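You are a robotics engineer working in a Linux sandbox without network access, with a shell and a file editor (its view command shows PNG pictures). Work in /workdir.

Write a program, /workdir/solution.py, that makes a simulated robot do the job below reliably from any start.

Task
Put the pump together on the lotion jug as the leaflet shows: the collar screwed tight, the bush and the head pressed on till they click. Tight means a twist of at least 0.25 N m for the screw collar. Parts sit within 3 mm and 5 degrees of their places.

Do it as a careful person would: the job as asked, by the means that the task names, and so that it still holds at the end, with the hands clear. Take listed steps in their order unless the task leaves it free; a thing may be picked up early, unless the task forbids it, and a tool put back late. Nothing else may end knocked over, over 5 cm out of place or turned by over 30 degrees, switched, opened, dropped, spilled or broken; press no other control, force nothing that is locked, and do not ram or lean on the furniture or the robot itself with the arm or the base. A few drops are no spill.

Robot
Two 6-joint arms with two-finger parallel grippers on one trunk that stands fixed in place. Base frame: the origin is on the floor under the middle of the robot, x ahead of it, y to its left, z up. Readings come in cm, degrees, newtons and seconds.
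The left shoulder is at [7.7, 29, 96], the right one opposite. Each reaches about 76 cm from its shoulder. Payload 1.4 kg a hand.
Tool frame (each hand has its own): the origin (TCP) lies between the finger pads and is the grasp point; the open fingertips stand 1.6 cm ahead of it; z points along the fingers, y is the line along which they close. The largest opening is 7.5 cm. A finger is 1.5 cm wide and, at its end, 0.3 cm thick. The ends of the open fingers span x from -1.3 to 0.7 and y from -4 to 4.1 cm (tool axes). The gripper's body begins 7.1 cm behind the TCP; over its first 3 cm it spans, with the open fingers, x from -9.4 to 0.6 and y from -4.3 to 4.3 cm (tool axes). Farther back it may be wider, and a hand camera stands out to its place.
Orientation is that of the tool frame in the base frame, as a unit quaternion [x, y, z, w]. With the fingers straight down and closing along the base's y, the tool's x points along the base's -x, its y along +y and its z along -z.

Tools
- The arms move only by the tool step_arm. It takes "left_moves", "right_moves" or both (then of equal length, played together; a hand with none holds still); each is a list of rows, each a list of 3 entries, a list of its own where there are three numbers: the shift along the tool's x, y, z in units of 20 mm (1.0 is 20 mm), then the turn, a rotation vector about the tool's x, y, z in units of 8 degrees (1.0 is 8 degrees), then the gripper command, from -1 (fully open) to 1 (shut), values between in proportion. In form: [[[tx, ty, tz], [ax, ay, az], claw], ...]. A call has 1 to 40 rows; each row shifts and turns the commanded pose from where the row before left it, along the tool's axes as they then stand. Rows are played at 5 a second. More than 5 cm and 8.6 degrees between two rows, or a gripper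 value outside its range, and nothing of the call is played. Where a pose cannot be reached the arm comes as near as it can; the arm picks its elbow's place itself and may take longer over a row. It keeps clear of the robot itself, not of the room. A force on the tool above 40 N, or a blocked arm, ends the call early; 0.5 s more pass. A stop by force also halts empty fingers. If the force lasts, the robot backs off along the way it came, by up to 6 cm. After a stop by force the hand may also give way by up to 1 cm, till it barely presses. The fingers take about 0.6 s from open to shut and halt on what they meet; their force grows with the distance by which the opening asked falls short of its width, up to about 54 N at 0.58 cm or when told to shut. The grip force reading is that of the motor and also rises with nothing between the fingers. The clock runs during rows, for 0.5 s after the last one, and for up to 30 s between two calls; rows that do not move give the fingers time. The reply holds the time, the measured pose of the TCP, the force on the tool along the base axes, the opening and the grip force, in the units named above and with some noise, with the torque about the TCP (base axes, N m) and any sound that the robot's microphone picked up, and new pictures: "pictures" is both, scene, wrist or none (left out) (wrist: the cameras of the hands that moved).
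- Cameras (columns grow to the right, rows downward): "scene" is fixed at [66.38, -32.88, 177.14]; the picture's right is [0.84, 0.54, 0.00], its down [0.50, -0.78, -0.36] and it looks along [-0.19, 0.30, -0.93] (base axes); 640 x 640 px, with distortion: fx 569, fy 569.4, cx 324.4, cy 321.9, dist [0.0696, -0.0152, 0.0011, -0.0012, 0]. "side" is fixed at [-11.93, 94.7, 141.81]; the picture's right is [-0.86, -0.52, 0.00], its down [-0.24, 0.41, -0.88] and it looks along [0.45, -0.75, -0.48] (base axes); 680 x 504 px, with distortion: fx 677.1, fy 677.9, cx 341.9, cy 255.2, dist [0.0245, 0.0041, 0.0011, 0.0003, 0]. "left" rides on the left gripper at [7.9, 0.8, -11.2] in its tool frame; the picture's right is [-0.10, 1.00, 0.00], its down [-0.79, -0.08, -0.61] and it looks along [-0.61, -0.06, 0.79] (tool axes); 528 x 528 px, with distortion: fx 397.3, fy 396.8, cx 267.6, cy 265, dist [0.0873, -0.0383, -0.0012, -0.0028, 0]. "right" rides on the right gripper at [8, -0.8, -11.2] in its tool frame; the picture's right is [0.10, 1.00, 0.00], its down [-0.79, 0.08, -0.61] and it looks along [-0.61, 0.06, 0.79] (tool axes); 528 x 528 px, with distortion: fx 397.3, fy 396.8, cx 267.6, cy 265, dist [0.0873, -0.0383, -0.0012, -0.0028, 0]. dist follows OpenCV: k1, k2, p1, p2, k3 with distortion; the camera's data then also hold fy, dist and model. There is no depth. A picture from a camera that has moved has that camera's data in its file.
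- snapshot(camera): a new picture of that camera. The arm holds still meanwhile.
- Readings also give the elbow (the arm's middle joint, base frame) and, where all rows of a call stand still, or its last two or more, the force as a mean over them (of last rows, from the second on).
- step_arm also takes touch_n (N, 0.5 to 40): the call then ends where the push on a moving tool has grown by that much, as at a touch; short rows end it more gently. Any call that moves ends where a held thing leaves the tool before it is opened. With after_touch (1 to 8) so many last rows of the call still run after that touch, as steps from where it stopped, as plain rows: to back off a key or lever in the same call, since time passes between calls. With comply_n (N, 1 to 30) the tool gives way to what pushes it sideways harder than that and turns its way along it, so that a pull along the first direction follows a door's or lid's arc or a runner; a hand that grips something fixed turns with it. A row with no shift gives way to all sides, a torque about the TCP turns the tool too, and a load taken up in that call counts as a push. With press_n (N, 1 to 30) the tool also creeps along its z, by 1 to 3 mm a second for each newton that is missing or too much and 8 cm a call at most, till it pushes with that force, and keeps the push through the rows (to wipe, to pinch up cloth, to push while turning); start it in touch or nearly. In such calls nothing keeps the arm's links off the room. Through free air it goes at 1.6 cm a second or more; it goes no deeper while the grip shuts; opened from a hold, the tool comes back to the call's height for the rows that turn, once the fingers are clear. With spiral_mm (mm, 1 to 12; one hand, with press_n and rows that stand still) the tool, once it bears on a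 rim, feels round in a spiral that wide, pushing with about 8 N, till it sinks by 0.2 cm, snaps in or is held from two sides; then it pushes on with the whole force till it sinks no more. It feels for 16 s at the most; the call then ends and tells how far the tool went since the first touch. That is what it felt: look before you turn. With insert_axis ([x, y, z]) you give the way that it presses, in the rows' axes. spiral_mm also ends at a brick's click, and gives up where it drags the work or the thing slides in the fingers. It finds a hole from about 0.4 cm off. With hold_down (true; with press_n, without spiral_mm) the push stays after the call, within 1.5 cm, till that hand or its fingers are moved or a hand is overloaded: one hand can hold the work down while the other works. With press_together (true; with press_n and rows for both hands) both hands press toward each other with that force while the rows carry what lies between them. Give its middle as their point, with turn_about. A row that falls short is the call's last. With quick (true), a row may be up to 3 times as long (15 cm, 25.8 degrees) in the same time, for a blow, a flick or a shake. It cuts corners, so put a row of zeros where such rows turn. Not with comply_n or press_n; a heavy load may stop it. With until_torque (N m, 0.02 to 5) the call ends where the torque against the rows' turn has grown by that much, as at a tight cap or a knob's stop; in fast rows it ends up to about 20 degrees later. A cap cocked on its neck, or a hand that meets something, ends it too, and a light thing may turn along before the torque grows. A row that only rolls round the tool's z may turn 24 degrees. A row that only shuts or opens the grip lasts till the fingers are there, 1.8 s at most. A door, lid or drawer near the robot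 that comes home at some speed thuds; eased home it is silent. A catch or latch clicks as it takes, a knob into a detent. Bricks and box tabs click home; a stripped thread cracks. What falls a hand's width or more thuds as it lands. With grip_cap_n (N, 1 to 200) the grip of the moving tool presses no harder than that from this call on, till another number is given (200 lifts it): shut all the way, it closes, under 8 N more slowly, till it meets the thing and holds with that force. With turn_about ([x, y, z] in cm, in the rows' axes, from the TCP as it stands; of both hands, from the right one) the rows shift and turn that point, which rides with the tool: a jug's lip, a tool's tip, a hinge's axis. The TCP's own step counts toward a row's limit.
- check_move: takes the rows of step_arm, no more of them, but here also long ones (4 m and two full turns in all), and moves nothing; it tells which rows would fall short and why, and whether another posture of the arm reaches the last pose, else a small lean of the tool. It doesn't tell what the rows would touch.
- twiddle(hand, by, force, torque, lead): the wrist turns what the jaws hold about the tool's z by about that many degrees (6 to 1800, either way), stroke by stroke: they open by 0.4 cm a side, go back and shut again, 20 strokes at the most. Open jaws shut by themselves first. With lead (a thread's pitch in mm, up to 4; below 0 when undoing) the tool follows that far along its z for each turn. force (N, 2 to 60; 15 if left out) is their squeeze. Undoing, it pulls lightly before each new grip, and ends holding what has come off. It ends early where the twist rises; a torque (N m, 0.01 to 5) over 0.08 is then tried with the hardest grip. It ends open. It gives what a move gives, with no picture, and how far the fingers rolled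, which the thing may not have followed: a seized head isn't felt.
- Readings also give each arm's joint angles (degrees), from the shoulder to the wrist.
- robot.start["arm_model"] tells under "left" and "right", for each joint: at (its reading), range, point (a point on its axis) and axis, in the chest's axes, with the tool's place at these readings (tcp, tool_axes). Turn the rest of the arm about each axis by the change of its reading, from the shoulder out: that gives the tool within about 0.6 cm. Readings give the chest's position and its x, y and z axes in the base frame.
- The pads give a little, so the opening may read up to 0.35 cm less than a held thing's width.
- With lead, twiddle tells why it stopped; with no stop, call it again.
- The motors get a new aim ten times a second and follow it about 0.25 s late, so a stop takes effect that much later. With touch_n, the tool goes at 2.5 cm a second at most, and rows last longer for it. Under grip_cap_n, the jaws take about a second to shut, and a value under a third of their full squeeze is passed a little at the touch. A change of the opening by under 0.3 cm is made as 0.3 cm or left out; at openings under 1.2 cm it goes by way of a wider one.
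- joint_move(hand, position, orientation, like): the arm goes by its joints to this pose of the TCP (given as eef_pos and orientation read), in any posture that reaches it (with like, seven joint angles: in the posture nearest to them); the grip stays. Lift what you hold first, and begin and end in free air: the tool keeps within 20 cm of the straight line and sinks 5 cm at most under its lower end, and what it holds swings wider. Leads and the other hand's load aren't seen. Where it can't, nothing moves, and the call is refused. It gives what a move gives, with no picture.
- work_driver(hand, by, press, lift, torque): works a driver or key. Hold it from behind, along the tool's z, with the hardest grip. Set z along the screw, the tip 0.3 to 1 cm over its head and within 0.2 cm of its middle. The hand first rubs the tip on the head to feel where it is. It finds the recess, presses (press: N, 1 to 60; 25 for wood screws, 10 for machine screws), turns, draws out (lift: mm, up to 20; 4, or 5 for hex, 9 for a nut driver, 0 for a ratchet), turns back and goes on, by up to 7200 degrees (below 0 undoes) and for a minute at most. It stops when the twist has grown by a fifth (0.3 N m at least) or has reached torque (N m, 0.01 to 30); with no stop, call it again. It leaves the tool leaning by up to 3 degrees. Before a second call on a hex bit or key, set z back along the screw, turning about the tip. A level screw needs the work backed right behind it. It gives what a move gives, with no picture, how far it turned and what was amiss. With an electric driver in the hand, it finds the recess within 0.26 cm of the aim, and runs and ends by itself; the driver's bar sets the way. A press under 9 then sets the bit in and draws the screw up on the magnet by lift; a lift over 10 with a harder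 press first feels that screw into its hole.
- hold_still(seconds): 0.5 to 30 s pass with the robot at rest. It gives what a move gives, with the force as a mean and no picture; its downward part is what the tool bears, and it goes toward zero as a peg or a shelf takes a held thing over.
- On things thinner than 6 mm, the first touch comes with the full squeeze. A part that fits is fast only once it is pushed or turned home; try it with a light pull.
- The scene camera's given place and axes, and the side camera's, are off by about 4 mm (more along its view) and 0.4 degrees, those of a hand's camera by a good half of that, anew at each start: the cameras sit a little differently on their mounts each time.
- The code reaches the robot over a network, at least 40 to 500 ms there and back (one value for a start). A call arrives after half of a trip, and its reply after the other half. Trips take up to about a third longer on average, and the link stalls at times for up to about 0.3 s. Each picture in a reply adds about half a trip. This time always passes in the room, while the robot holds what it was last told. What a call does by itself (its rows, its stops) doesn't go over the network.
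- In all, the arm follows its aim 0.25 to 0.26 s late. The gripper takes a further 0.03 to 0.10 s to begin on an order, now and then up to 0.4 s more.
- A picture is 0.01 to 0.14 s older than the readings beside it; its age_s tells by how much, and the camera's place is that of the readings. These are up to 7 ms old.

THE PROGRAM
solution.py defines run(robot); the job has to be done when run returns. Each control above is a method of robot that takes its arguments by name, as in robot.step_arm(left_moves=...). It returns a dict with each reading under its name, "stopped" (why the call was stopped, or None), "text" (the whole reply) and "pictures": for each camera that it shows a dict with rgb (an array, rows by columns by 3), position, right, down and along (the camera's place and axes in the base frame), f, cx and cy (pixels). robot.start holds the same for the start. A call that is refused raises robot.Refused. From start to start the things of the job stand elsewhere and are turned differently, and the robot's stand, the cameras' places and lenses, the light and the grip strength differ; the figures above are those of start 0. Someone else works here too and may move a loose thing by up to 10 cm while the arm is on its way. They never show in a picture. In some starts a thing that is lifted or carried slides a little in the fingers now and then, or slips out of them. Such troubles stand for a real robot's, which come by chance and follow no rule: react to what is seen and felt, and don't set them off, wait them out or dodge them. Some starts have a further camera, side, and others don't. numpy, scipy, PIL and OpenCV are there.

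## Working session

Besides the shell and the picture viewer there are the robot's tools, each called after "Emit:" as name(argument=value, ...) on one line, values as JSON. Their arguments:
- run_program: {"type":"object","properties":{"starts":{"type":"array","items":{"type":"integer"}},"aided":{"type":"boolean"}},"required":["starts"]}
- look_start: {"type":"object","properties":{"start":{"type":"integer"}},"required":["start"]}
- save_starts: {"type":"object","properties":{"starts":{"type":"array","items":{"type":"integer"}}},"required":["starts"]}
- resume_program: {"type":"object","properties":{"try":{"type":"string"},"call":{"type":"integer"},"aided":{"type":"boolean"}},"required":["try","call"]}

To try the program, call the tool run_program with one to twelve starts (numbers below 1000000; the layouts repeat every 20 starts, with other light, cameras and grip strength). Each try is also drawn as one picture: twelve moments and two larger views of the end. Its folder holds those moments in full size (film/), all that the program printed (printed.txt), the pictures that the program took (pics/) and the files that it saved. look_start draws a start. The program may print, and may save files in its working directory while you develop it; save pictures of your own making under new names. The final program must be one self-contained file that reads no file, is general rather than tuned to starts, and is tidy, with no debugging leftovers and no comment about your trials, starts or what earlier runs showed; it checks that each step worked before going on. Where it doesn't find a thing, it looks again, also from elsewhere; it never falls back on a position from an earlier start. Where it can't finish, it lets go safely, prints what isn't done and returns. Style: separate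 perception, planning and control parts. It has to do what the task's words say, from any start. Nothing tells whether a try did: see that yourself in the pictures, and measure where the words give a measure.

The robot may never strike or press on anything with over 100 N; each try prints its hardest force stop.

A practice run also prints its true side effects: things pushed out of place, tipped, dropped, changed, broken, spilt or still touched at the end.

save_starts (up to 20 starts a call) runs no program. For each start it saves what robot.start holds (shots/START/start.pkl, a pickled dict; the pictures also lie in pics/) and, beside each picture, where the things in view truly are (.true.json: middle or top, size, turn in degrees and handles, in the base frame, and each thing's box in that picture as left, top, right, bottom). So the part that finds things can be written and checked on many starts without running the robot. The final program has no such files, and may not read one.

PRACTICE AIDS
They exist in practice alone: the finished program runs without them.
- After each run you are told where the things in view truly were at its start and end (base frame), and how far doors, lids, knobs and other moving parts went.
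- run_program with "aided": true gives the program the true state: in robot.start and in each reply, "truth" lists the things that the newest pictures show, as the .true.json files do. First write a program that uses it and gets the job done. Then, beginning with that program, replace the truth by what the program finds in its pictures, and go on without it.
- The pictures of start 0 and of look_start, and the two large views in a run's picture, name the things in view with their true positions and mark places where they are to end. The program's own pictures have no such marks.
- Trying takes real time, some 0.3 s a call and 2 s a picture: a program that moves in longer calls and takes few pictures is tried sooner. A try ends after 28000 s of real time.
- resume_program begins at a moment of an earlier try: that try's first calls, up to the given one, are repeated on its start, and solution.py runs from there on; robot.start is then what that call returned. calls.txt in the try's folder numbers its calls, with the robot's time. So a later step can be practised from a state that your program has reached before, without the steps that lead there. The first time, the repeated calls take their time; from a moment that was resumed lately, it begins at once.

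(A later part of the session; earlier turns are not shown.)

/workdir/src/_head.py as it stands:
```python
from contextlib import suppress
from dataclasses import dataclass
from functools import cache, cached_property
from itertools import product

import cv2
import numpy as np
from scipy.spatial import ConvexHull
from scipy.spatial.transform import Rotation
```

```bash
cd /workdir && cat src/t_task.py dev/hooks.py dev/lg.sh build.py
```

```text
# ======================================================================================
# The job 2: taking, carrying and fitting parts
# ======================================================================================

def take(cell, name, transfer):
    """Brings the fingers round a loose part, looking on the way, shuts them on it and lifts it."""
    scene, arm, planned = cell.scene, cell.arms[transfer.hand], cell.scene.pose(name)

    def grasp():
        return like(name, scene.pose(name), planned) @ inv(planned) @ transfer.take.tool

    def sighted(afresh):
        view, seen = observe(cell, arm.hand)
        if afresh and view.supports.get(name, 0) < (0.55 if shiny(name) else 0.65) and find_part(view, name):
            seen[name] = True
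        shift, turn = difference(name, scene.pose(name), planned)
        if seen[name] is False:
            scene.lose(name)
            raise Setback(f"the {name} is not where it was")
        if shift > 0.7 or turn > 8:
            raise Setback(f"the {name} does not lie as it seemed to")
        return bool(seen[name])

    cell.park(other(arm.hand))
    arm.open(transfer.take.opening)
    arm.go_to(backed(grasp(), APPROACH))
    found = sighted(afresh=True)
    arm.glide(backed(grasp(), 1.8))
    if not sighted(afresh=not found) and not found:
        scene.lose(name)
        raise Setback(f"the {name} cannot be made out")
    arm.glide(grasp(), 0.2)
    sighted(afresh=False)
    if size(gap(arm.tool, grasp())[:3]) > 0.15:
        arm.glide(grasp(), 0.2)
    log("grasp error", gap(arm.tool, grasp()) * [1, 1, 1, 57, 57, 57])  #dev
    arm.shut(PARTS[name].squeeze)
    log("opening", arm.opening, transfer.hold.width)  #dev
    if not arm.grips(transfer.hold.width):
        raise Setback(f"the fingers did not shut on the {name}")
    scene.sounds.clear()
    scene.belief.attach(name, arm.hand)
    scene.belief.loosen(name, doubts(name, 0.15, 3))
    scene.belief.constrain(arm.hand, name, lambda pose: pose[1, 3] - (inv(transfer.take.tool) @ planned)[1, 3], 0.06)
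    lift_clear(cell, arm, name)
    check_hold(cell, arm, name)


def lift_clear(cell, arm, name):
    """Lifts a held part off the table, or off the jug and all that is on it."""
    scene = cell.scene
    on_jug = size((scene.pose(name) - scene.pose("jug"))[:2, 3]) < 4
    rise = clear_height(scene, name) - height_over_seat(scene, name) if on_jug else TABLE + 3.3 - lowest(name, scene.pose(name))
    if rise > 0.3:
        arm.glide(lifted(arm.tool, rise))


def check_hold(cell, arm, name):
    """Sees how the part lies in the fingers now."""
    scene = cell.scene
    scene.belief.loosen(name, doubts(name, 0.04, 0.7))
    view, seen = observe(cell, arm.hand)
    if not seen[name]:
        scene.belief.loosen(name, doubts(name, 0.5, 10))
        seen[name] = view.measure(name)
    if not arm.holding() or seen[name] is False:
        raise Setback(f"the {name} is not in the fingers as it was")


def tool_for(scene, name, pose, near):
    """The pose of the tool, close to the one given, that brings the part that it holds to a pose."""
    held = scene.belief.poses[name]
    return like(name, pose, near @ held) @ inv(held)


def set_down(cell, name, transfer):
    """Lays a held part on the table."""
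    scene, arm, pose = cell.scene, cell.arms[transfer.hand], transfer.target.pose
    cell.park(other(arm.hand))
    arm.go_to(tool_for(scene, name, lifted(pose, 3.0), transfer.leave.tool))
    check_hold(cell, arm, name)
    arm.glide(tool_for(scene, name, lifted(pose, 1.0), arm.tool), 0.3)
    check_hold(cell, arm, name)
    arm.lower(tool_for(scene, name, lifted(pose, 0.05), arm.tool))
    arm.open(transfer.leave.opening)
    scene.belief.attach(name, None)
    scene.belief.loosen(name, doubts(name, 0.25, 4))
    arm.glide(backed(arm.tool, APPROACH))
    observe(cell, arm.hand)


def line_up(cell, arm, name, height):
    """Comes down to a height over the seat, again and again, until both cameras see the part on the axis."""
    scene, bias = cell.scene, np.zeros(3)
    for attempt in range(5):
        for extra, pace in ((1.0, 0.3), (0.0, 0.2)):
            arm.glide(frame(bias) @ tool_for(scene, name, lifted(seat_pose(scene, name), height + extra), arm.tool), pace)
        check_hold(cell, arm, name)
        observe(cell, other(arm.hand))
        off, turn = miss(scene, name), difference(name, scene.pose(name), seat_pose(scene, name))[1]
        log("miss", off, "turn", turn, "height", height_over_seat(scene, name) - height)  #dev
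        if size(off) < PARTS[name].play * (1 + 0.25 * attempt) and turn < 2 + 0.5 * attempt:
            return
        bias += 0.5 * np.clip(off, -0.2, 0.2) * (attempt > 0)
    raise Setback(f"the {name} does not line up")


def put_on(cell, name, transfer):
    """Carries a held part over the jug, lines it up, lowers it and lets go."""
    scene, arm, part, leave = cell.scene, cell.arms[transfer.hand], PARTS[name], transfer.leave
    high, last = clear_height(scene, name), max(part.meets + 0.35, leave.height)
    post_observer(cell, arm.hand, mouth(scene, name),
                  [leave.tool, lifted(leave.tool, high), backed(lifted(leave.tool, leave.height), APPROACH)])
    arm.go_to(tool_for(scene, name, lifted(seat_pose(scene, name), max(high, last + 1.5)), leave.tool))
    scene.belief.loosen(name, doubts(name, 0.1, 2))
    check_hold(cell, arm, name)
    observe(cell, other(arm.hand))
    line_up(cell, arm, name, last)
    if last > leave.height:
        short = arm.lower(tool_for(scene, name, lifted(seat_pose(scene, name), leave.height), arm.tool))
        scene.jolt()
        if short > 0.5:
            raise Setback(f"the {name} met something on its way down")
        check_hold(cell, arm, name)
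        log("down", short, miss(scene, name), height_over_seat(scene, name) - leave.height)  #dev
        if height_over_seat(scene, name) > leave.height + 0.6:
            raise Setback(f"the {name} gave way in the fingers")
    let_go(cell, arm, name, leave.opening)


def let_go(cell, arm, name, opening):
    """Opens the fingers over the jug, draws them back, and sees where the part has come to rest."""
    scene = cell.scene
    height, pose = height_over_seat(scene, name), scene.pose(name)
    arm.open(opening)
    scene.lose(name)
    scene.jolt()
    arm.glide(backed(arm.tool, APPROACH))
    views = [observe(cell, hand)[0] for hand in HANDS]
    if not find_on_jug(views, name, poses_on_jug(scene, name, height, pose)) and PARTS[name].sunk:
        enter_seated(scene, name)


def check_rest(scene, name):
    """Sees to it that a part on the jug rests as it should; if not, it counts as loose again."""
    part, height = PARTS[name], height_over_seat(scene, name)
    turn = difference(name, scene.pose(name), seat_pose(scene, name))[1]
    log("rests", name, "height", height, "miss", miss(scene, name), "turn", turn)  #dev
    if part.form != "ball" and (height > part.waits + 0.45 or size(miss(scene, name)) > 0.45
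                                or turn > (3.8 if part.form == "keyed" else 8)):
        scene.belief.attach(name, None)
        raise Setback(f"the {name} does not sit right")


def press_home(cell, name):
    """Presses a part down with the fingertips until it clicks."""
    scene, spot, opening = cell.scene, np.array([0.6, 0, FINGERTIP]), PARTS[name].pressed_at

    def top():
        return apply(scene.pose(name), [0, 0, SHAPES[name].corners[:, 2].max()])

    def over(height):
        return frame(top() + height * UP, turn) @ frame(-spot)

    if "snap" in scene.sounds:
        return
    wide = opening and opening + 1.2
    hand, turn = plan_reach(scene, name, top(), spot, wide)
    arm = cell.arms[hand]
    post_observer(cell, hand, top(), [over(0), backed(over(0), APPROACH)])
    arm.open(wide)
    arm.go_to(backed(over(0.4), APPROACH))
    for back, pace in ((1.2, 0.5), (0.0, 0.2)):
        observe(cell, hand)
        arm.glide(backed(over(0.4), back), pace)
    for each in HANDS:
        observe(cell, each)
    log("press error", gap(arm.tool, over(0.4))[:3])  #dev
    if size(gap(arm.tool, over(0.4))[:2]) > 0.12:
        arm.glide(over(0.3), 0.2)
    arm.open(opening)
    start = arm.tool
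    for force in (20, 26, 30):
        if "snap" not in scene.sounds:
            arm.press_down(force)
    arm.glide(lifted(start, 0.5), 0.3)
    arm.open(wide)
    scene.jolt()
    scene.belief.loosen(name, doubts(name, (0, 0, PARTS[name].waits), 1.5))
    arm.glide(backed(arm.tool, APPROACH))
    for each in HANDS:
        observe(cell, each)
    log("pressed", scene.sounds, height_over_seat(scene, name))  #dev
    if "snap" not in scene.sounds:
        raise Setback(f"the {name} has not clicked")


def screw_tight(cell, name):
    """Screws the collar down stroke by stroke, and then pulls it tight."""
    scene, spot, stroke, width = cell.scene, np.array([0, 0, 0.6]), 80 * DEG, PARTS[name].grips[0][1]

    def middle():
        return scene.pose(name)[:3, 3]

    def grip():
        return frame(middle() + 0.3 * UP, turn) @ frame(-spot)

    def arc(angle, drop=0.0):
        shares = np.linspace(0, 1, int(abs(angle) / (3 * DEG)) + 2)[1:]
        return [lifted(frame(middle()) @ spin(angle * share) @ frame(-middle()) @ arm.tool, -drop * share) for share in shares]

    hand, turn = plan_reach(scene, name, middle() - 0.4 * UP, spot, width + 1.6, stroke)
    arm, jams = cell.arms[hand], 0
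    swept = [frame(middle()) @ spin(-stroke * share) @ frame(-middle()) @ grip() for share in (0, 0.5, 1)]
    post_observer(cell, hand, middle(), [*swept, backed(grip(), APPROACH)])
    arm.open(width + 1.6)
    arm.go_to(backed(grip(), APPROACH))
    observe(cell, hand)
    for _ in range(20):
        arm.glide(grip(), 0.3)
        for each in HANDS:
            observe(cell, each)
        height = height_over_seat(scene, name)
        if size(gap(arm.tool, grip())[:3]) > 0.15:
            arm.glide(grip(), 0.2)
        arm.shut(54)
        if not arm.grips(width):
            raise Setback(f"the fingers did not shut on the {name}")
        stopped = arm.trace(arc(-stroke, 0.16), until_torque=0.3)["stopped"]
        log("stroke", height, bool(stopped), "tilt", tilt(scene.pose(name)) / DEG)  #dev
        tight = stopped and height < 0.3 and any(arm.twist(arc(-degrees * DEG)) > TIGHT for degrees in np.arange(1.5, 8, 0.75))
        if stopped and height >= 0.3:
            jams += 1
            arm.trace(arc(turn_onto(UP, arm.tool[:3, 1], turn[:, 1]) + 20 * DEG * (jams > 1)), until_torque=0.6)
        arm.open(width + 1.6)
        scene.jolt()
        scene.belief.loosen(name, doubts(name, 0.08, 0.5))
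        if tight or jams > 3:
            break
        arm.follow(arm.waypoints(arc(turn_onto(UP, arm.tool[:3, 1], turn[:, 1]))))
    arm.glide(backed(arm.tool, APPROACH + 1))
    if not tight:
        raise Setback(f"the {name} does not come tight")


# ======================================================================================
# The job 3: the steps in their order, and what to do when one fails
# ======================================================================================

TIGHT = 0.48        # N m as read, which includes the wrist's friction


def recover(cell):
    """After a setback: notes what has left the fingers, and draws the hands back from what they were at."""
    scene = cell.scene
    for arm in cell.arms.values():
        with suppress(Setback):
            arm.rest()
            name = scene.held_by(arm.hand)
            if name and arm.holding():
                lift_clear(cell, arm, name)
                continue
            if name:
                scene.lose(name)
            if arm.claw == 1.0:
                arm.open(min(arm.opening + 1.2, WIDEST))
            if Room(scene, arm.hand).clearance(arm.tool, arm.opening) < 2.0 or name:
                arm.glide(backed(arm.tool, APPROACH))


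def finish(cell, name):
    check_rest(cell.scene, name)
    if PARTS[name].pressed_at is not None:
        press_home(cell, name)
    elif name == "collar":
        screw_tight(cell, name)


def fit_part(cell, name):
    """Takes a part from wherever it is to its place, one step at a time."""
    scene, tries_with_hold = cell.scene, 0
    for _ in range(20):
        try:
            if not scene.knows(name):
                search(cell, name)
            elif name in scene.assembly():
                return finish(cell, name)
            else:
                transfer = plan_move(scene, name, direct=tries_with_hold < 3)
                log(name, describe(transfer))  #dev
                if transfer.hand is None:
                    raise Impasse(f"there is no way to handle the {name} as it lies")
                tries_with_hold = 0 if scene.is_loose(name) else tries_with_hold + 1
                step = take if scene.is_loose(name) else put_on if isinstance(transfer.target, OnJug) else set_down
                step(cell, name, transfer)
        except Setback as setback:
            print(f"{name}: {setback}")
            log("SETBACK", name, setback)  #dev
            recover(cell)
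    raise Impasse(f"the {name} would not go into place")


def stand_down(cell):
    """Lays down what is held, and takes both hands away."""
    recover(cell)
    for hand, arm in cell.arms.items():
        with suppress(Setback):
            if name := cell.scene.held_by(hand):
                transfer = plan_move(cell.scene, name, direct=False)
                if transfer.hand:
                    set_down(cell, name, transfer)
    for hand in HANDS:
        with suppress(Setback):
            cell.park(hand)


def run(robot):
    cell, left_to_do = Cell(robot), list(PARTS)
    try:
        survey(cell)
        for name in PARTS:
            fit_part(cell, name)
            left_to_do.remove(name)
    except (Setback, Impasse) as trouble:
        print(f"Giving up: {trouble}.")
    stand_down(cell)
    print("Not fitted: " + ", ".join(left_to_do) if left_to_do else "The pump is together.")
# development hooks: logging, overlay pictures, checkpoints, truth
exec(open('/workdir/dev/truthy.py').read())
import traceback
class Dev: calls=0; pics=0; out=None; truth={}; t0=time.time(); last=None; raw=False
def log(*a):
    if Dev.out is None: Dev.out=open('log.txt','w')
    print('[%d]'%Dev.calls,*[('%.2f'%x if isinstance(x,(float,np.floating)) else x) for x in a],file=Dev.out,flush=True)
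def describe(t):
    if t.hand is None: return 'NONE'
    f=lambda T:'-' if T is None else '%.0f/%.0f'%(heading(np.cross(T[:3,1],UP))/DEG,np.arccos(-T[2,2])/DEG)
    return '%s %s %.1f %s>%s h%.1f w%.1f'%(type(t.target).__name__,t.hand[0],t.cost,f(t.take.tool),f(t.leave.tool),t.leave.height,t.hold.width)
def note_truth(r):
    t=r.get('truth')
    if t is None: return
    for x in (t['things'] if isinstance(t,dict) else t):
        n=short(x)
        if n: Dev.truth[n]=dict(x,call=Dev.calls)
class Proxy:
    def __init__(s,robot): s.r=robot;s.start=robot.start;s.Refused=robot.Refused;s.f=open('replies.txt','w');note_truth(robot.start)
    def __getattr__(s,k):
        if k.startswith('__'): raise AttributeError(k)
        fn=getattr(s.r,k)
        def call(**kw):
            r=fn(**kw);Dev.calls+=1;note_truth(r)
            if k!='snapshot':
                Dev.last=r
                print('[%d]'%Dev.calls,k,{a:(len(b) if a.endswith('moves') else b) for a,b in kw.items()},r['text'].replace('\n',' | '),file=s.f,flush=True)
                if r.get('stopped'): log('STOPPED',r['stopped'])
                for key in r:
                    if 'sound' in key or 'hear' in key: log('SOUND',r[key])
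            return r
        return call
_fit=View.fit
def _dev_fit(self,name,guess=None,covariance=None):
    f=_fit(self,name,guess,covariance)
    self.fits.append((name,f))
    return f
View.fit=_dev_fit
_init=View.__init__
def _dev_init(self,scene,source,data):
    _init(self,scene,source,data);self.fits=[];self.call=Dev.calls
View.__init__=_dev_init
_study=View.study
def _dev_study(self,names):
    self.fits=[];r=_study(self,names);dots_={};txt=[]
    for n,f in self.fits:
        if f.count<8: continue
        txt.append('%s%s %.2f/%.0f/%d'%(n,'' if r.get(n) else ('?' if r.get(n) is None else '!'),f.support,f.surprise,f.count))
        o=Outline(self.picture,SHAPES[n],f.pose,self.hider([n]));dots_[n]=(r.get(n),o.seen_at(f.pose)[0].astype('f4')) if len(o) else (None,np.zeros((0,2)))
    log('  look',self.source,', '.join(txt))
    os.makedirs('v',exist_ok=True);pickle.dump((self.source,dots_),open('v/%d.pkl'%self.call,'wb'))
    cv2.imwrite('v/%d.jpg'%self.call,self.picture.rgb[:,:,::-1],[1,95])
    return r
View.study=_dev_study
def truth_report(cell,names):
    for n in names:
        t=Dev.truth.get(n)
        if t and cell.scene.knows(n): log('   TRUTH',n,t['centre'],'tilt',t['tilt'],'yaw',t['yaw'],'@',t['call'],'belief-true',true_point(n,cell.scene.pose(n))-t['centre'])
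def checkpoint(cell,tag):
    b=cell.scene.belief
    st=dict(calls=Dev.calls,scene={k:v for k,v in cell.scene.__dict__.items() if k not in('belief','arms')},poses=b.poses,parents=b.parents,slots=b.slots,cov=b.covariance,
            arms={h:(a.values,a.reading) for h,a in b.arms.items()},ctl={h:(a.aim,a.claw,a.gripped) for h,a in cell.arms.items()},truth=Dev.truth,start=Dev.start,tag=tag)
    os.makedirs('ck',exist_ok=True);pickle.dump(st,open('ck/%d.pkl'%Dev.calls,'wb'));log('CHECKPOINT',tag,Dev.calls,'real %.0f cpu %.0f'%(time.time()-Dev.t0,time.process_time()))
def restore(robot,path):
    st=pickle.load(open(path,'rb'));Dev.start=st['start'];px=Proxy(robot);px.start=st['start'];cell=Cell(px);b=cell.scene.belief
    cell.scene.__dict__.update(st['scene']);b.poses,b.parents,b.slots,b.covariance=st['poses'],st['parents'],st['slots'],st['cov']
    for h in HANDS:
        b.arms[h].values=st['arms'][h][0];b.arms[h].read(st['arms'][h][1]);cell.arms[h].aim,cell.arms[h].claw,cell.arms[h].gripped=st['ctl'][h]
    Dev.calls=st['calls'];Dev.truth=st['truth'];return cell
def begin(robot):
    Dev.start={k:v for k,v in robot.start.items() if k!='truth'};return Cell(Proxy(robot))
_rows=Arm.rows
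def _dev_rows(self,w):
    self.dev_goal=(self.model.q.copy(),np.array(w[-1]),self.aim.copy());return _rows(self,w)
Arm.rows=_dev_rows
_play=Arm.play
def _dev_play(self,rows,**o):
    g=self.__dict__.pop('dev_goal',None);r=_play(self,rows,**o)
    if g is not None:
        c=self.model.chain;e=gap(c.pose(g[1]),c.pose(self.model.q))
        if Dev.raw: log('  move',self.hand[0],len(rows),'dq',(g[1]-g[0])/DEG,'err',(self.model.q-g[1])/DEG,'xyz',e[:3],'F',np.array(r[self.hand+'_force']))
        with open('moves.pkl','ab') as f: pickle.dump((Dev.calls,self.hand,g,self.aim.copy(),self.model.q.copy(),rows,o,r['stopped']),f)
    return r
Arm.play=_dev_play

import builtins
def dev_run(robot,ck=None,first=None,last=None):
    cell=restore(robot,ck) if ck else begin(robot);names=list(PARTS);left=names[names.index(first) if first else 0:names.index(last)+1 if last else None]
    try:
        try:
            if not ck: survey(cell);log('KNOWN',[n for n in PARTS if cell.scene.knows(n)]);truth_report(cell,list(PARTS));checkpoint(cell,'survey')
            for n in list(left):
                fit_part(cell,n);left.remove(n);truth_report(cell,[n]);checkpoint(cell,n)
        except (Setback,Impasse) as e: log('GIVE UP',e)
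        stand_down(cell)
    except Exception: log('CRASH',traceback.format_exc())
    log('END',left or 'DONE','real %.0f cpu %.0f'%(time.time()-Dev.t0,time.process_time()),'sim',Dev.last['time'])
_find_part=find_part
def find_part(view,name):
    n=len(view.fits);r=_find_part(view,name);del view.fits[n:]
    if r: log('  found',name,view.scene.pose(name)[:3,3],'tilt %.0f'%(tilt(view.scene.pose(name))/DEG),'support %.2f'%view.supports.get(name,0))
    return r
_find_on_jug=find_on_jug
def find_on_jug(views,name,poses):
    for v in views: v.fits=[]
    r=_find_on_jug(views,name,poses)
    log('  on jug',name,r,[' '.join('%.2f/%d'%(f.support,f.count) for n,f in v.fits[:min(len(poses),12)]) for v in views]);return r
for _n in ('take','put_on','set_down','press_home','screw_tight','search'):
    def _w(f,_n=_n):
        def g(cell,name,*a):
            checkpoint(cell,'before %s %s'%(_n,name));return f(cell,name,*a)
        return g
    globals()[_n]=_w(globals()[_n])
#!/bin/bash
# lg.sh RUN [from] [to] [-a]
f=$(ls -d /workdir/runs/*$1)/log.txt
awk -v a=${2:-0} -v b=${3:-99999} '{ if (match($0,/^\[[0-9]+\]/)) n=substr($0,2,RLENGTH-2)+0; if (n>=a && n<=b) print }' $f | if [ "$4" == "-a" ]; then cat; else grep -v "  look\|CHECKPOINT\|  move"; fi | cut -c1-${W:-170}
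# usage: build.py            -> the final program
#        build.py dev [args of dev_run]   -> with logging hooks
import glob,sys
parts=[open(f).read().strip('\n') for f in ['/workdir/src/_head.py']+sorted(glob.glob('/workdir/src/[a-z]_*.py'))]
text='\n\n\n'.join(parts)+'\n'
if sys.argv[1:2]==['dev']:
    hooks=open('/workdir/dev/hooks.py').read()
    text+="\nimport glob,pickle,json,sys,time,os\nnp.set_printoptions(precision=2,suppress=True,linewidth=200)\n"+hooks
    text+="\ndef run(robot):\n    dev_run(robot%s)\n"%''.join(','+a for a in sys.argv[2:])
else:
    text=''.join(l for l in text.splitlines(True) if not l.rstrip().endswith('#dev'))
compile(text,'solution.py','exec');open('/workdir/solution.py','w').write(text);print(len(text.splitlines()),'lines')
```

```bash
cd /workdir && for r in 020_start0 020_start4; do echo == $r; W=170 dev/lg.sh $r | tail -n +1 | grep -v "found\|TRUTH" | head -110; done
```

```text
== 020_start0
[17] KNOWN ['gasket', 'barrel', 'steel ball', 'piston', 'bush', 'collar', 'blue ball', 'clip', 'head']
[17] gasket OnJug l 1.3 -90/20>-40/20 h0.6 w0.6
[25] grasp error [ 0.07  0.03 -0.1   0.1  -0.16 -0.23]
[26] opening 0.59 0.60
[28] gasket OnJug l 0.3 ->-39/19 h0.6 w0.7
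[33] SETBACK gasket a pose is out of reach
[35] gasket OnJug l 1.3 ->-70/16 h0.6 w0.7
[44] miss [0.01 0.11 0.  ] turn 0.04 height -0.07
[45] SETBACK gasket a pose is out of reach
[50]   on jug gasket True ['0.93/320 0.93/320 0.93/320 0.93/320 0.23/320']
[50] rests gasket height 0.20 miss [0.15 0.   0.  ] turn 0.48
[50] barrel OnTable l 5.1 6/26>24/26 h0.0 w3.2
[58] grasp error [ 0.08  0.07  0.15  0.13 -0.06 -0.28]
[59] opening 3.09 3.20
[61] barrel OnTable l 4.6 ->24/26 h0.0 w3.2
[62] STOPPED stopped in row 4 (left hand): the held thing left the tool; the commanded pose is now the measured one
[62] SETBACK barrel stopped in row 4 (left hand): the held thing left the tool; the commanded pose is now the measured one
[68] barrel OnTable l 5.1 1/26>24/26 h0.0 w3.2
[76] grasp error [0.12 0.12 0.07 0.18 0.06 0.2 ]
[77] opening 3.09 3.20
[79] barrel OnTable l 4.6 ->24/26 h0.0 w3.2
[87] barrel OnJug l 3.0 24/4>-40/80 h4.0 w3.2
[94] grasp error [-0.1  -0.05  0.09 -0.15  0.33  0.09]
[95] opening 3.08 3.20
[97] barrel OnJug l 2.3 ->-40/81 h4.0 w3.2
[106] miss [-0.2  -0.22  0.  ] turn 0.48 height -0.08
[110] miss [0.08 0.08 0.  ] turn 0.16 height 0.15
[113] down 0.00 [-0.1  -0.13  0.  ] 0.05
[117]   on jug barrel True ['0.75/170 0.70/188 0.69/180 0.17/225 0.18/225 0.07/217 0.08/224 0.09/227 0.07/224 0.07/230', '0.82/271 0.84/275 0.84/272 0.53/276 0.15/286 0.1
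[117] rests barrel height -0.05 miss [-0.29 -0.28  0.  ] turn 3.29
[117] steel ball OnJug l 0.3 10/0>-40/30 h7.9 w1.4
[126] grasp error [-0.18 -0.02 -0.14  0.08  0.18 -0.06]
[127] opening 1.29 1.40
[129] steel ball OnJug l 0.3 ->-40/30 h8.2 w1.4
[138] miss [-0.09  0.14  0.  ] turn 0.00 height 0.21
[142]   on jug steel ball False ['0.00/0', '0.00/0']
[142] rests steel ball height -0.00 miss [0. 0. 0.] turn 0.00
[150] spring OnJug l 0.5 8/30>-40/30 h4.8 w2.5
[158] grasp error [0.04 0.02 0.03 0.1  0.11 0.01]
[159] opening 2.40 2.50
[161] spring OnJug l 0.1 ->-37/30 h4.8 w2.5
[170] miss [-0.05 -0.09  0.  ] turn 0.55 height -0.18
[172] down 0.00 [-0.1  -0.01  0.  ] 0.30
[176]   on jug spring False ['0.00/0 0.00/0 0.28/28 0.17/28 0.21/179 0.22/162 0.22/208 0.26/180 0.20/266 0.15/320 0.15/320 0.16/320', '0.00/0 0.00/0 0.00/0 0.18/68 0.29/1
[176] rests spring height 0.00 miss [0.02 0.02 0.  ] turn 0.00
[176] piston OnJug l 0.2 -0/30>-41/30 h0.2 w1.8
[184] grasp error [-0.1   0.05 -0.05 -0.03 -0.2   0.06]
[185] opening 1.68 1.80
[187] piston OnJug l 0.1 ->-41/32 h0.2 w1.8
[196] miss [ 0.   -0.02  0.  ] turn 0.49 height 0.03
[198] down 0.00 [0.03 0.06 0.  ] 0.08
[202]   on jug piston True ['0.73/179 0.71/182', '0.74/142 0.74/142']
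[202] rests piston height 0.00 miss [-0.04  0.04  0.  ] turn 0.81
[202] bush OnJug r 0.4 10/20>30/20 h0.7 w3.2
[211] grasp error [ 0.07  0.06  0.07  0.05 -0.37  0.03]
[212] opening 3.09 3.20
[214] bush OnJug r 0.0 ->30/19 h0.7 w3.2
[223] miss [0.13 0.   0.  ] turn 0.39 height -0.27
[227] miss [-0.01 -0.04  0.  ] turn 0.13 height -0.13
[229] down 0.00 [ 0.04 -0.03  0.  ] 0.03
[233]   on jug bush True ['0.78/183 0.79/184 0.79/183', '0.85/284 0.84/285 0.84/285']
[233] rests bush height 0.14 miss [ 0.04 -0.08  0.  ] turn 0.62
[243] press error [0.07 0.05 0.08]
[246] SOUND snap
[251] pressed ['snap'] 0.04
[251] collar OnJug r 0.4 10/20>30/20 h1.0 w5.4
[259] grasp error [ 0.08  0.   -0.02 -0.25  0.11 -0.01]
[260] opening 5.32 5.40
[262] collar OnJug r 0.0 ->30/21 h1.0 w5.4
[271] miss [0.04 0.02 0.  ] turn 0.22 height -0.05
[273] down 0.00 [0.03 0.08 0.  ] 0.11
[277]   on jug collar True ['0.86/285 0.86/299', '0.79/320 0.79/320']
[277] rests collar height 1.00 miss [0.09 0.12 0.  ] turn 0.19
[288] stroke 1.00 False tilt 0.15
[296] stroke 0.93 False tilt 0.15
[304] stroke 0.84 False tilt 0.16
[312] stroke 0.75 False tilt 0.03
[320] stroke 0.66 False tilt 0.13
[328] stroke 0.57 False tilt 0.20
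[336] stroke 0.47 False tilt 0.11
[343] stroke 0.39 False tilt 0.09
[351] stroke 0.31 False tilt 0.06
[359] stroke 0.23 False tilt 0.17
[367] stroke 0.12 False tilt 0.22
[375] STOPPED stopped in row 13 (right hand): the torque grew by the amount asked; the commanded pose is now the measured one
[375] stroke 0.03 True tilt 0.14
[376] twist 0.13
[377] twist 0.34
[378] twist 0.41
[379] twist 0.51
[381] blue ball OnJug r 0.9 -20/0>30/20 h1.6 w1.2
[389] grasp error [ 0.02 -0.08  0.03  0.    0.07 -0.07]
[390] opening 1.09 1.20
[392] blue ball OnJug r 0.4 ->30/20 h1.6 w1.2
[401] miss [0.27 0.08 0.  ] turn 0.00 height -0.19
[405] miss [0.3  0.11 0.  ] turn 0.00 height -0.14
[409] miss [ 0.11 -0.01  0.  ] turn 0.00 height -0.09
[413]   on jug blue ball True ['0.00/0', '0.62/27']
[413] rests blue ball height 0.63 miss [-0.24 -0.1   0.  ] turn 0.00
[413] clip OnTable r 3.3 109/20>20/20 h0.0 w2.6
[422] grasp error [ 0.1   0.29  0.05  0.29 -0.35 -0.01]
[423] opening 2.52 2.56
[425] clip OnTable r 2.1 ->21/21 h0.0 w2.6
[433] clip OnJug r 0.5 20/20>-3/20 h0.1 w2.6
[441] grasp error [-0.04 -0.01 -0.03  0.06 -0.12 -0.23]
[442] opening 2.50 2.56
[444] clip OnJug r 0.1 ->-2/19 h0.1 w2.6
[453] miss [0.13 0.11 0.  ] turn 0.48 height -0.28
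[457] miss [ 0.05 -0.09  0.  ] turn 0.23 height -0.09
[458] STOPPED stopped in row 8 (right hand): the force on the tool changed by as much as was asked; the commanded pose now lies on the row's line, as far along as the too
== 020_start4
[17] KNOWN ['gasket', 'barrel', 'steel ball', 'spring', 'piston', 'bush', 'collar', 'blue ball', 'clip', 'head']
[17] gasket OnJug l 1.4 -100/20>-29/20 h0.6 w0.6
[25] grasp error [ 0.12 -0.    0.08 -0.09 -0.14  0.14]
[26] opening 0.62 0.60
[28] gasket OnJug l 1.0 ->-39/20 h0.7 w0.7
[37] miss [ 0.19 -0.17  0.  ] turn 0.68 height -0.13
[41] miss [ 0.06 -0.01  0.  ] turn 0.15 height -0.29
[45]   on jug gasket True ['0.91/320 0.90/320', '0.88/249 0.88/263']
[45] rests gasket height 0.02 miss [ 0.1  -0.05  0.  ] turn 0.22
[45] barrel OnJug l 2.4 33/44>81/40 h4.0 w3.2
[54] grasp error [-0.16 -0.05 -0.1   0.05  0.31  0.13]
[55] opening 3.12 3.20
[57] barrel OnJug l 1.4 ->81/39 h4.0 w3.2
[66] miss [-0.07 -0.03  0.  ] turn 0.30 height -0.42
[67] STOPPED stopped in row 11 (left hand): the force on the tool changed by as much as was asked; the commanded pose now lies on the row's line, as far along as the tool
[67] SETBACK barrel the barrel met something on its way down
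[70] barrel OnJug l 1.4 ->81/39 h4.0 w3.2
[78] miss [0.01 0.15 0.  ] turn 0.93 height -0.05
[80] down 0.00 [-0.01  0.11  0.  ] 0.03
[84]   on jug barrel True ['0.80/320 0.78/320 0.77/320 0.49/317 0.51/319 0.48/320 0.41/320 0.29/320 0.25/320 0.29/320', '0.83/284 0.81/282 0.81/285 0.81/285 0.13/290 0.11
[84] rests barrel height 0.01 miss [ 0.1  -0.07  0.  ] turn 0.28
[84] steel ball OnJug l 0.3 -10/0>-30/20 h7.9 w1.4
[93] grasp error [-0.16 -0.01  0.02 -0.17 -0.08 -0.22]
[94] opening 1.30 1.40
[96] steel ball OnJug l 0.0 ->-30/20 h7.9 w1.4
[105] miss [ 0.02 -0.07  0.  ] turn 0.00 height -0.26
[109]   on jug steel ball False ['0.00/0', '0.00/0']
[109] rests steel ball height -0.00 miss [-0.  0.  0.] turn 0.00
[109] spring OnJug l 0.4 -3/20>-30/20 h4.8 w2.5
[118] grasp error [ 0.11 -0.11  0.04  0.07 -0.34 -0.16]
[119] opening 2.42 2.50
[121] spring OnJug l 0.3 ->-33/20 h5.3 w2.5
[130] miss [ 0.35 -0.16  0.  ] turn 3.72 height -0.58
[134] miss [0.11 0.01 0.  ] turn 0.37 height 0.03
[136] down 0.00 [ 0.04 -0.02  0.  ] -0.22
[140]   on jug spring True ['0.75/29 0.43/28 0.53/27 0.23/82 0.18/118 0.17/175 0.26/303 0.22/308 0.24/320 0.20/320 0.16/320 0.11/320', '0.00/0 0.00/0 0.00/0 0.00/0 0.21/1
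[140] rests spring height 0.00 miss [0. 0. 0.] turn 0.00
[140] piston OnJug l 0.1 -10/20>-30/20 h0.2 w1.8
[149] grasp error [ 0.05 -0.09  0.06  0.05 -0.06 -0.46]
[150] opening 1.69 1.80
[152] piston OnJug l 0.0 ->-29/21 h0.2 w1.8
[161] miss [-0.27  0.04  0.  ] turn 0.36 height 0.05
[165] miss [ 0.02 -0.08  0.  ] turn 0.39 height -0.11
[167] down 0.00 [0.01 0.   0.  ] -0.14
[171]   on jug piston True ['0.72/197 0.71/198', '0.73/136 0.73/136']
[171] rests piston height 0.02 miss [0.03 0.   0.  ] turn 0.25
[171] bush OnJug r 0.5 10/30>40/30 h0.7 w3.2
[180] grasp error [-0.15  0.06 -0.13  0.04  0.21  0.01]
[181] opening 3.08 3.20
[183] bush OnJug r 0.0 ->40/30 h0.7 w3.2
[192] miss [ 0.1  -0.07  0.  ] turn 0.48 height -0.31
[196] miss [ 0.07 -0.    0.  ] turn 0.26 height -0.14
[198] down 0.00 [0.09 0.03 0.  ] -0.19
[202]   on jug bush True ['0.84/177 0.85/177', '0.77/268 0.77/271']
[202] rests bush height 0.12 miss [0.1  0.03 0.  ] turn 0.44
[212] press error [ 0.03 -0.02  0.11]
[214] SOUND snap
[219] pressed ['snap'] 0.04
[219] collar OnJug r 0.6 40/30>40/40 h1.0 w5.4
[228] grasp error [ 0.09  0.03  0.06  0.02 -0.02  0.07]
[229] opening 5.30 5.40
[231] collar OnJug r 0.2 ->40/40 h1.0 w5.4
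[240] miss [0.24 0.01 0.  ] turn 0.51 height -0.12
[244] miss [ 0.11 -0.02  0.  ] turn 0.37 height -0.13
[246] down 0.00 [-0.1   0.04  0.  ] 0.01
[250]   on jug collar True ['0.74/271 0.73/277', '0.71/316 0.71/320']
[250] rests collar height 1.01 miss [-0.14  0.03  0.  ] turn 0.27
[261] stroke 1.00 False tilt 0.16
[268] stroke 0.95 False tilt 0.21
[276] stroke 0.87 False tilt 0.26
[283] stroke 0.76 False tilt 0.20
[291] stroke 0.68 False tilt 0.14
[299] stroke 0.59 False tilt 0.14
[307] stroke 0.49 False tilt 0.22
[314] stroke 0.41 False tilt 0.26
[321] stroke 0.33 False tilt 0.23
[329] stroke 0.23 False tilt 0.18
[337] stroke 0.14 False tilt 0.30
[344] STOPPED stopped in row 16 (left hand): the torque grew by the amount asked; the commanded pose is now the measured one
[344] stroke 0.06 True tilt 0.32
[345] twist 0.15
[346] twist 0.32
[347] twist 0.39
[348] twist 0.53
[350] blue ball OnJug r 1.1 -10/0>40/30 h1.7 w1.2
[359] grasp error [-0.17  0.07 -0.12  0.03  0.33  0.05]
[360] opening 1.08 1.20
[362] blue ball OnJug r 0.3 ->40/30 h1.6 w1.2
[371] miss [0.13 0.14 0.  ] turn 0.00 height -0.15
[375] miss [0.12 0.14 0.  ] turn 0.00 height -0.11
[379] miss [-0.06 -0.09  0.  ] turn 0.00 height -0.11
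[383]   on jug blue ball True ['0.76/14', '0.76/29']
[383] rests blue ball height 0.42 miss [-0.01 -0.15  0.  ] turn 0.00
[383] clip OnJug r 0.9 33/30>12/30 h0.1 w2.6
[391] grasp error [-0.09 -0.09 -0.   -0.29  0.   -0.27]
[392] opening 2.49 2.56
[394] clip OnJug r 0.1 ->13/30 h0.1 w2.6
[403] miss [ 0.05 -0.08  0.  ] turn 0.58 height -0.19
[407] miss [-0.12 -0.2   0.  ] turn 0.54 height 0.33
[411] miss [0.16 0.22 0.  ] turn 0.83 height -0.32
[415] miss [0.11 0.   0.  ] turn 0.47 height -0.18
[417] down 0.00 [-0.08 -0.11  0.  ] 0.05
[421]   on jug clip True ['0.82/162 0.80/159', '0.73/179 0.76/204']
[421] rests clip height 0.02 miss [ 0.02 -0.06  0.  ] turn 0.55
[421] head OnTable r 2.5 102/0>-22/0 h0.0 w3.8
[430] grasp error [-0.06  0.16  0.05 -0.07  0.1   0.12]
[431] opening 3.65 3.76
[433] head OnTable r 1.9 ->-22/0 h0.0 w3.8
[441] head OnJug r 0.3 23/29>12/30 h0.7 w3.8
[448] grasp error [-0.07 -0.09 -0.02  0.03  0.07 -0.14]
```

```bash
cd /workdir && for r in 020_start0 020_start4; do echo == $r; W=200 dev/lg.sh $r | grep "TRUTH" | tail -n 10; done; W=200 dev/lg.sh 020_start0 457 560 | grep -v "found\|TRUTH"; W=200 dev/lg.sh 020_start4 448 520 | grep -v "found\|TRUTH"
```

```text
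== 020_start0
[17]    TRUTH head [43.3, -40.1, 76.2] tilt 0 yaw -123.00 @ 17 belief-true [-0.43 -0.06  0.  ]
[50]    TRUTH gasket [47.5, -3.1, 86.8] tilt 0 yaw -70.00 @ 50 belief-true [-0.57  0.08  0.15]
[117]    TRUTH barrel [47.6, -2.9, 82.2] tilt 0 yaw 116.00 @ 117 belief-true [-0.49  0.18 -0.07]
[142]    TRUTH steel ball [47.6, -2.9, 81.2] tilt 35 yaw -140.00 @ 142 belief-true [-0.24  0.11  0.03]
[176]    TRUTH spring [47.6, -2.8, 83.4] tilt 0 yaw -139.00 @ 176 belief-true [-0.36 -0.08  0.03]
[202]    TRUTH piston [47.6, -2.9, 89.2] tilt 0 yaw 21.00 @ 202 belief-true [-0.33  0.03 -0.06]
[251]    TRUTH bush [47.6, -2.9, 88.3] tilt 0 yaw 118.00 @ 251 belief-true [-0.37  0.07  0.04]
[381]    TRUTH collar [47.5, -3.0, 86.3] tilt 0 yaw -115.00 @ 381 belief-true [-0.42  0.07  0.09]
[413]    TRUTH blue ball [47.5, -2.9, 91.8] tilt 8 yaw 17.00 @ 413 belief-true [-0.14  0.1   0.64]
[476]    TRUTH clip [48.3, -3.0, 90.2] tilt 0 yaw -93.00 @ 476 belief-true [-0.46  0.04 -0.03]
== 020_start4
[17]    TRUTH head [58.1, -34.6, 76.2] tilt 0 yaw 42.00 @ 17 belief-true [0.76 0.39 0.01]
[45]    TRUTH gasket [47.4, 2.1, 86.8] tilt 0 yaw -36.00 @ 45 belief-true [ 0.47  0.22 -0.03]
[84]    TRUTH barrel [47.4, 2.1, 82.2] tilt 0 yaw -13.00 @ 84 belief-true [ 0.54  0.3  -0.04]
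[109]    TRUTH steel ball [47.4, 2.1, 81.2] tilt 15 yaw 54.00 @ 109 belief-true [0.47 0.31 0.  ]
[140]    TRUTH spring [47.4, 2.2, 83.4] tilt 0 yaw -130.00 @ 140 belief-true [0.49 0.2  0.  ]
[171]    TRUTH piston [47.4, 2.2, 89.2] tilt 0 yaw 129.00 @ 171 belief-true [ 0.47  0.24 -0.07]
[219]    TRUTH bush [47.4, 2.1, 88.3] tilt 0 yaw 157.00 @ 219 belief-true [0.47 0.28 0.02]
[350]    TRUTH collar [47.5, 2.0, 86.3] tilt 0 yaw -24.00 @ 350 belief-true [0.48 0.37 0.12]
[383]    TRUTH blue ball [47.5, 2.0, 91.8] tilt 26 yaw 26.00 @ 383 belief-true [0.52 0.48 0.43]
[421]    TRUTH clip [48.2, 2.0, 90.2] tilt 0 yaw -93.00 @ 421 belief-true [ 0.49  0.35 -0.02]
[457] miss [ 0.05 -0.09  0.  ] turn 0.23 height -0.09
[458] STOPPED stopped in row 8 (right hand): the force on the tool changed by as much as was asked; the commanded pose now lies on the row's line, as far along as the tool got
[458] SETBACK clip the clip met something on its way down
[461] clip OnJug r 0.6 ->-3/18 h0.1 w2.6
[470] miss [-0.06  0.05  0.  ] turn 0.49 height -0.38
[472] down 0.00 [0.04 0.02 0.  ] 0.07
[476]   on jug clip True ['0.77/137 0.77/153', '0.71/210 0.74/220']
[476] rests clip height 0.01 miss [ 0.05 -0.03  0.  ] turn 0.81
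[476] head OnJug r 0.2 -33/20>-3/20 h0.7 w3.8
[485] grasp error [-0.14 -0.12  0.   -0.09  0.05 -0.18]
[486] opening 3.67 3.76
[488] head OnJug r 0.1 ->-3/20 h0.7 w3.8
[497] miss [-0.03 -0.08  0.  ] turn 0.17 height -0.21
[499] down 0.00 [ 0.04 -0.06  0.  ] 0.34
[503]   on jug head False ['0.24/265 0.24/266', '0.32/276 0.35/277']
[506]   on jug head False ['0.32/255 0.30/251 0.30/253 0.29/249 0.24/217 0.23/218 0.25/247 0.26/251 0.26/243 0.21/235 0.16/218 0.19/209']
[509]   on jug head False ['0.18/285 0.22/285 0.23/287 0.15/277 0.16/276 0.17/279 0.20/275 0.23/277 0.24/284 0.21/279 0.18/282 0.20/271']
[515] head OnTable r 14.3 63/41>62/26 h0.0 w2.5
[523] grasp error [ 0.16  0.21  0.12  0.25 -0.2  -0.1 ]
[524] opening 2.50 2.50
[526] head OnTable r 12.7 ->62/26 h0.0 w2.6
[534] head OnTable r 13.0 62/24>-11/20 h0.0 w2.5
[537] SETBACK head the head does not lie as it seemed to
[539] head OnTable r 10.2 50/28>-79/38 h0.0 w2.5
[546] grasp error [ 0.02  0.01 -0.09 -0.25  0.04  0.15]
[547] opening 2.50 2.50
[549] head OnTable r 8.7 ->-79/39 h0.0 w2.6
[557] head OnJug r 5.5 94/34>-78/80 h0.7 w2.5
[448] grasp error [-0.07 -0.09 -0.02  0.03  0.07 -0.14]
[449] opening 3.65 3.76
[451] head OnJug r 0.1 ->12/30 h0.7 w3.8
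[460] miss [0.09 0.11 0.  ] turn 0.77 height -0.23
[464] miss [ 0.06 -0.01  0.  ] turn 0.24 height 0.04
[466] down 0.00 [-0.02 -0.03  0.  ] 0.37
[470]   on jug head False ['0.32/275 0.29/278', '0.36/280 0.29/288']
[473]   on jug head False ['0.21/281 0.22/283 0.23/288 0.13/289 0.15/288 0.17/288 0.19/285 0.21/289 0.21/289 0.22/290 0.13/289 0.16/296']
[476]   on jug head False ['0.19/288 0.17/289 0.20/290 0.21/291 0.20/291 0.19/290 0.34/277 0.31/282 0.24/287 0.22/286 0.21/291 0.20/290']
```

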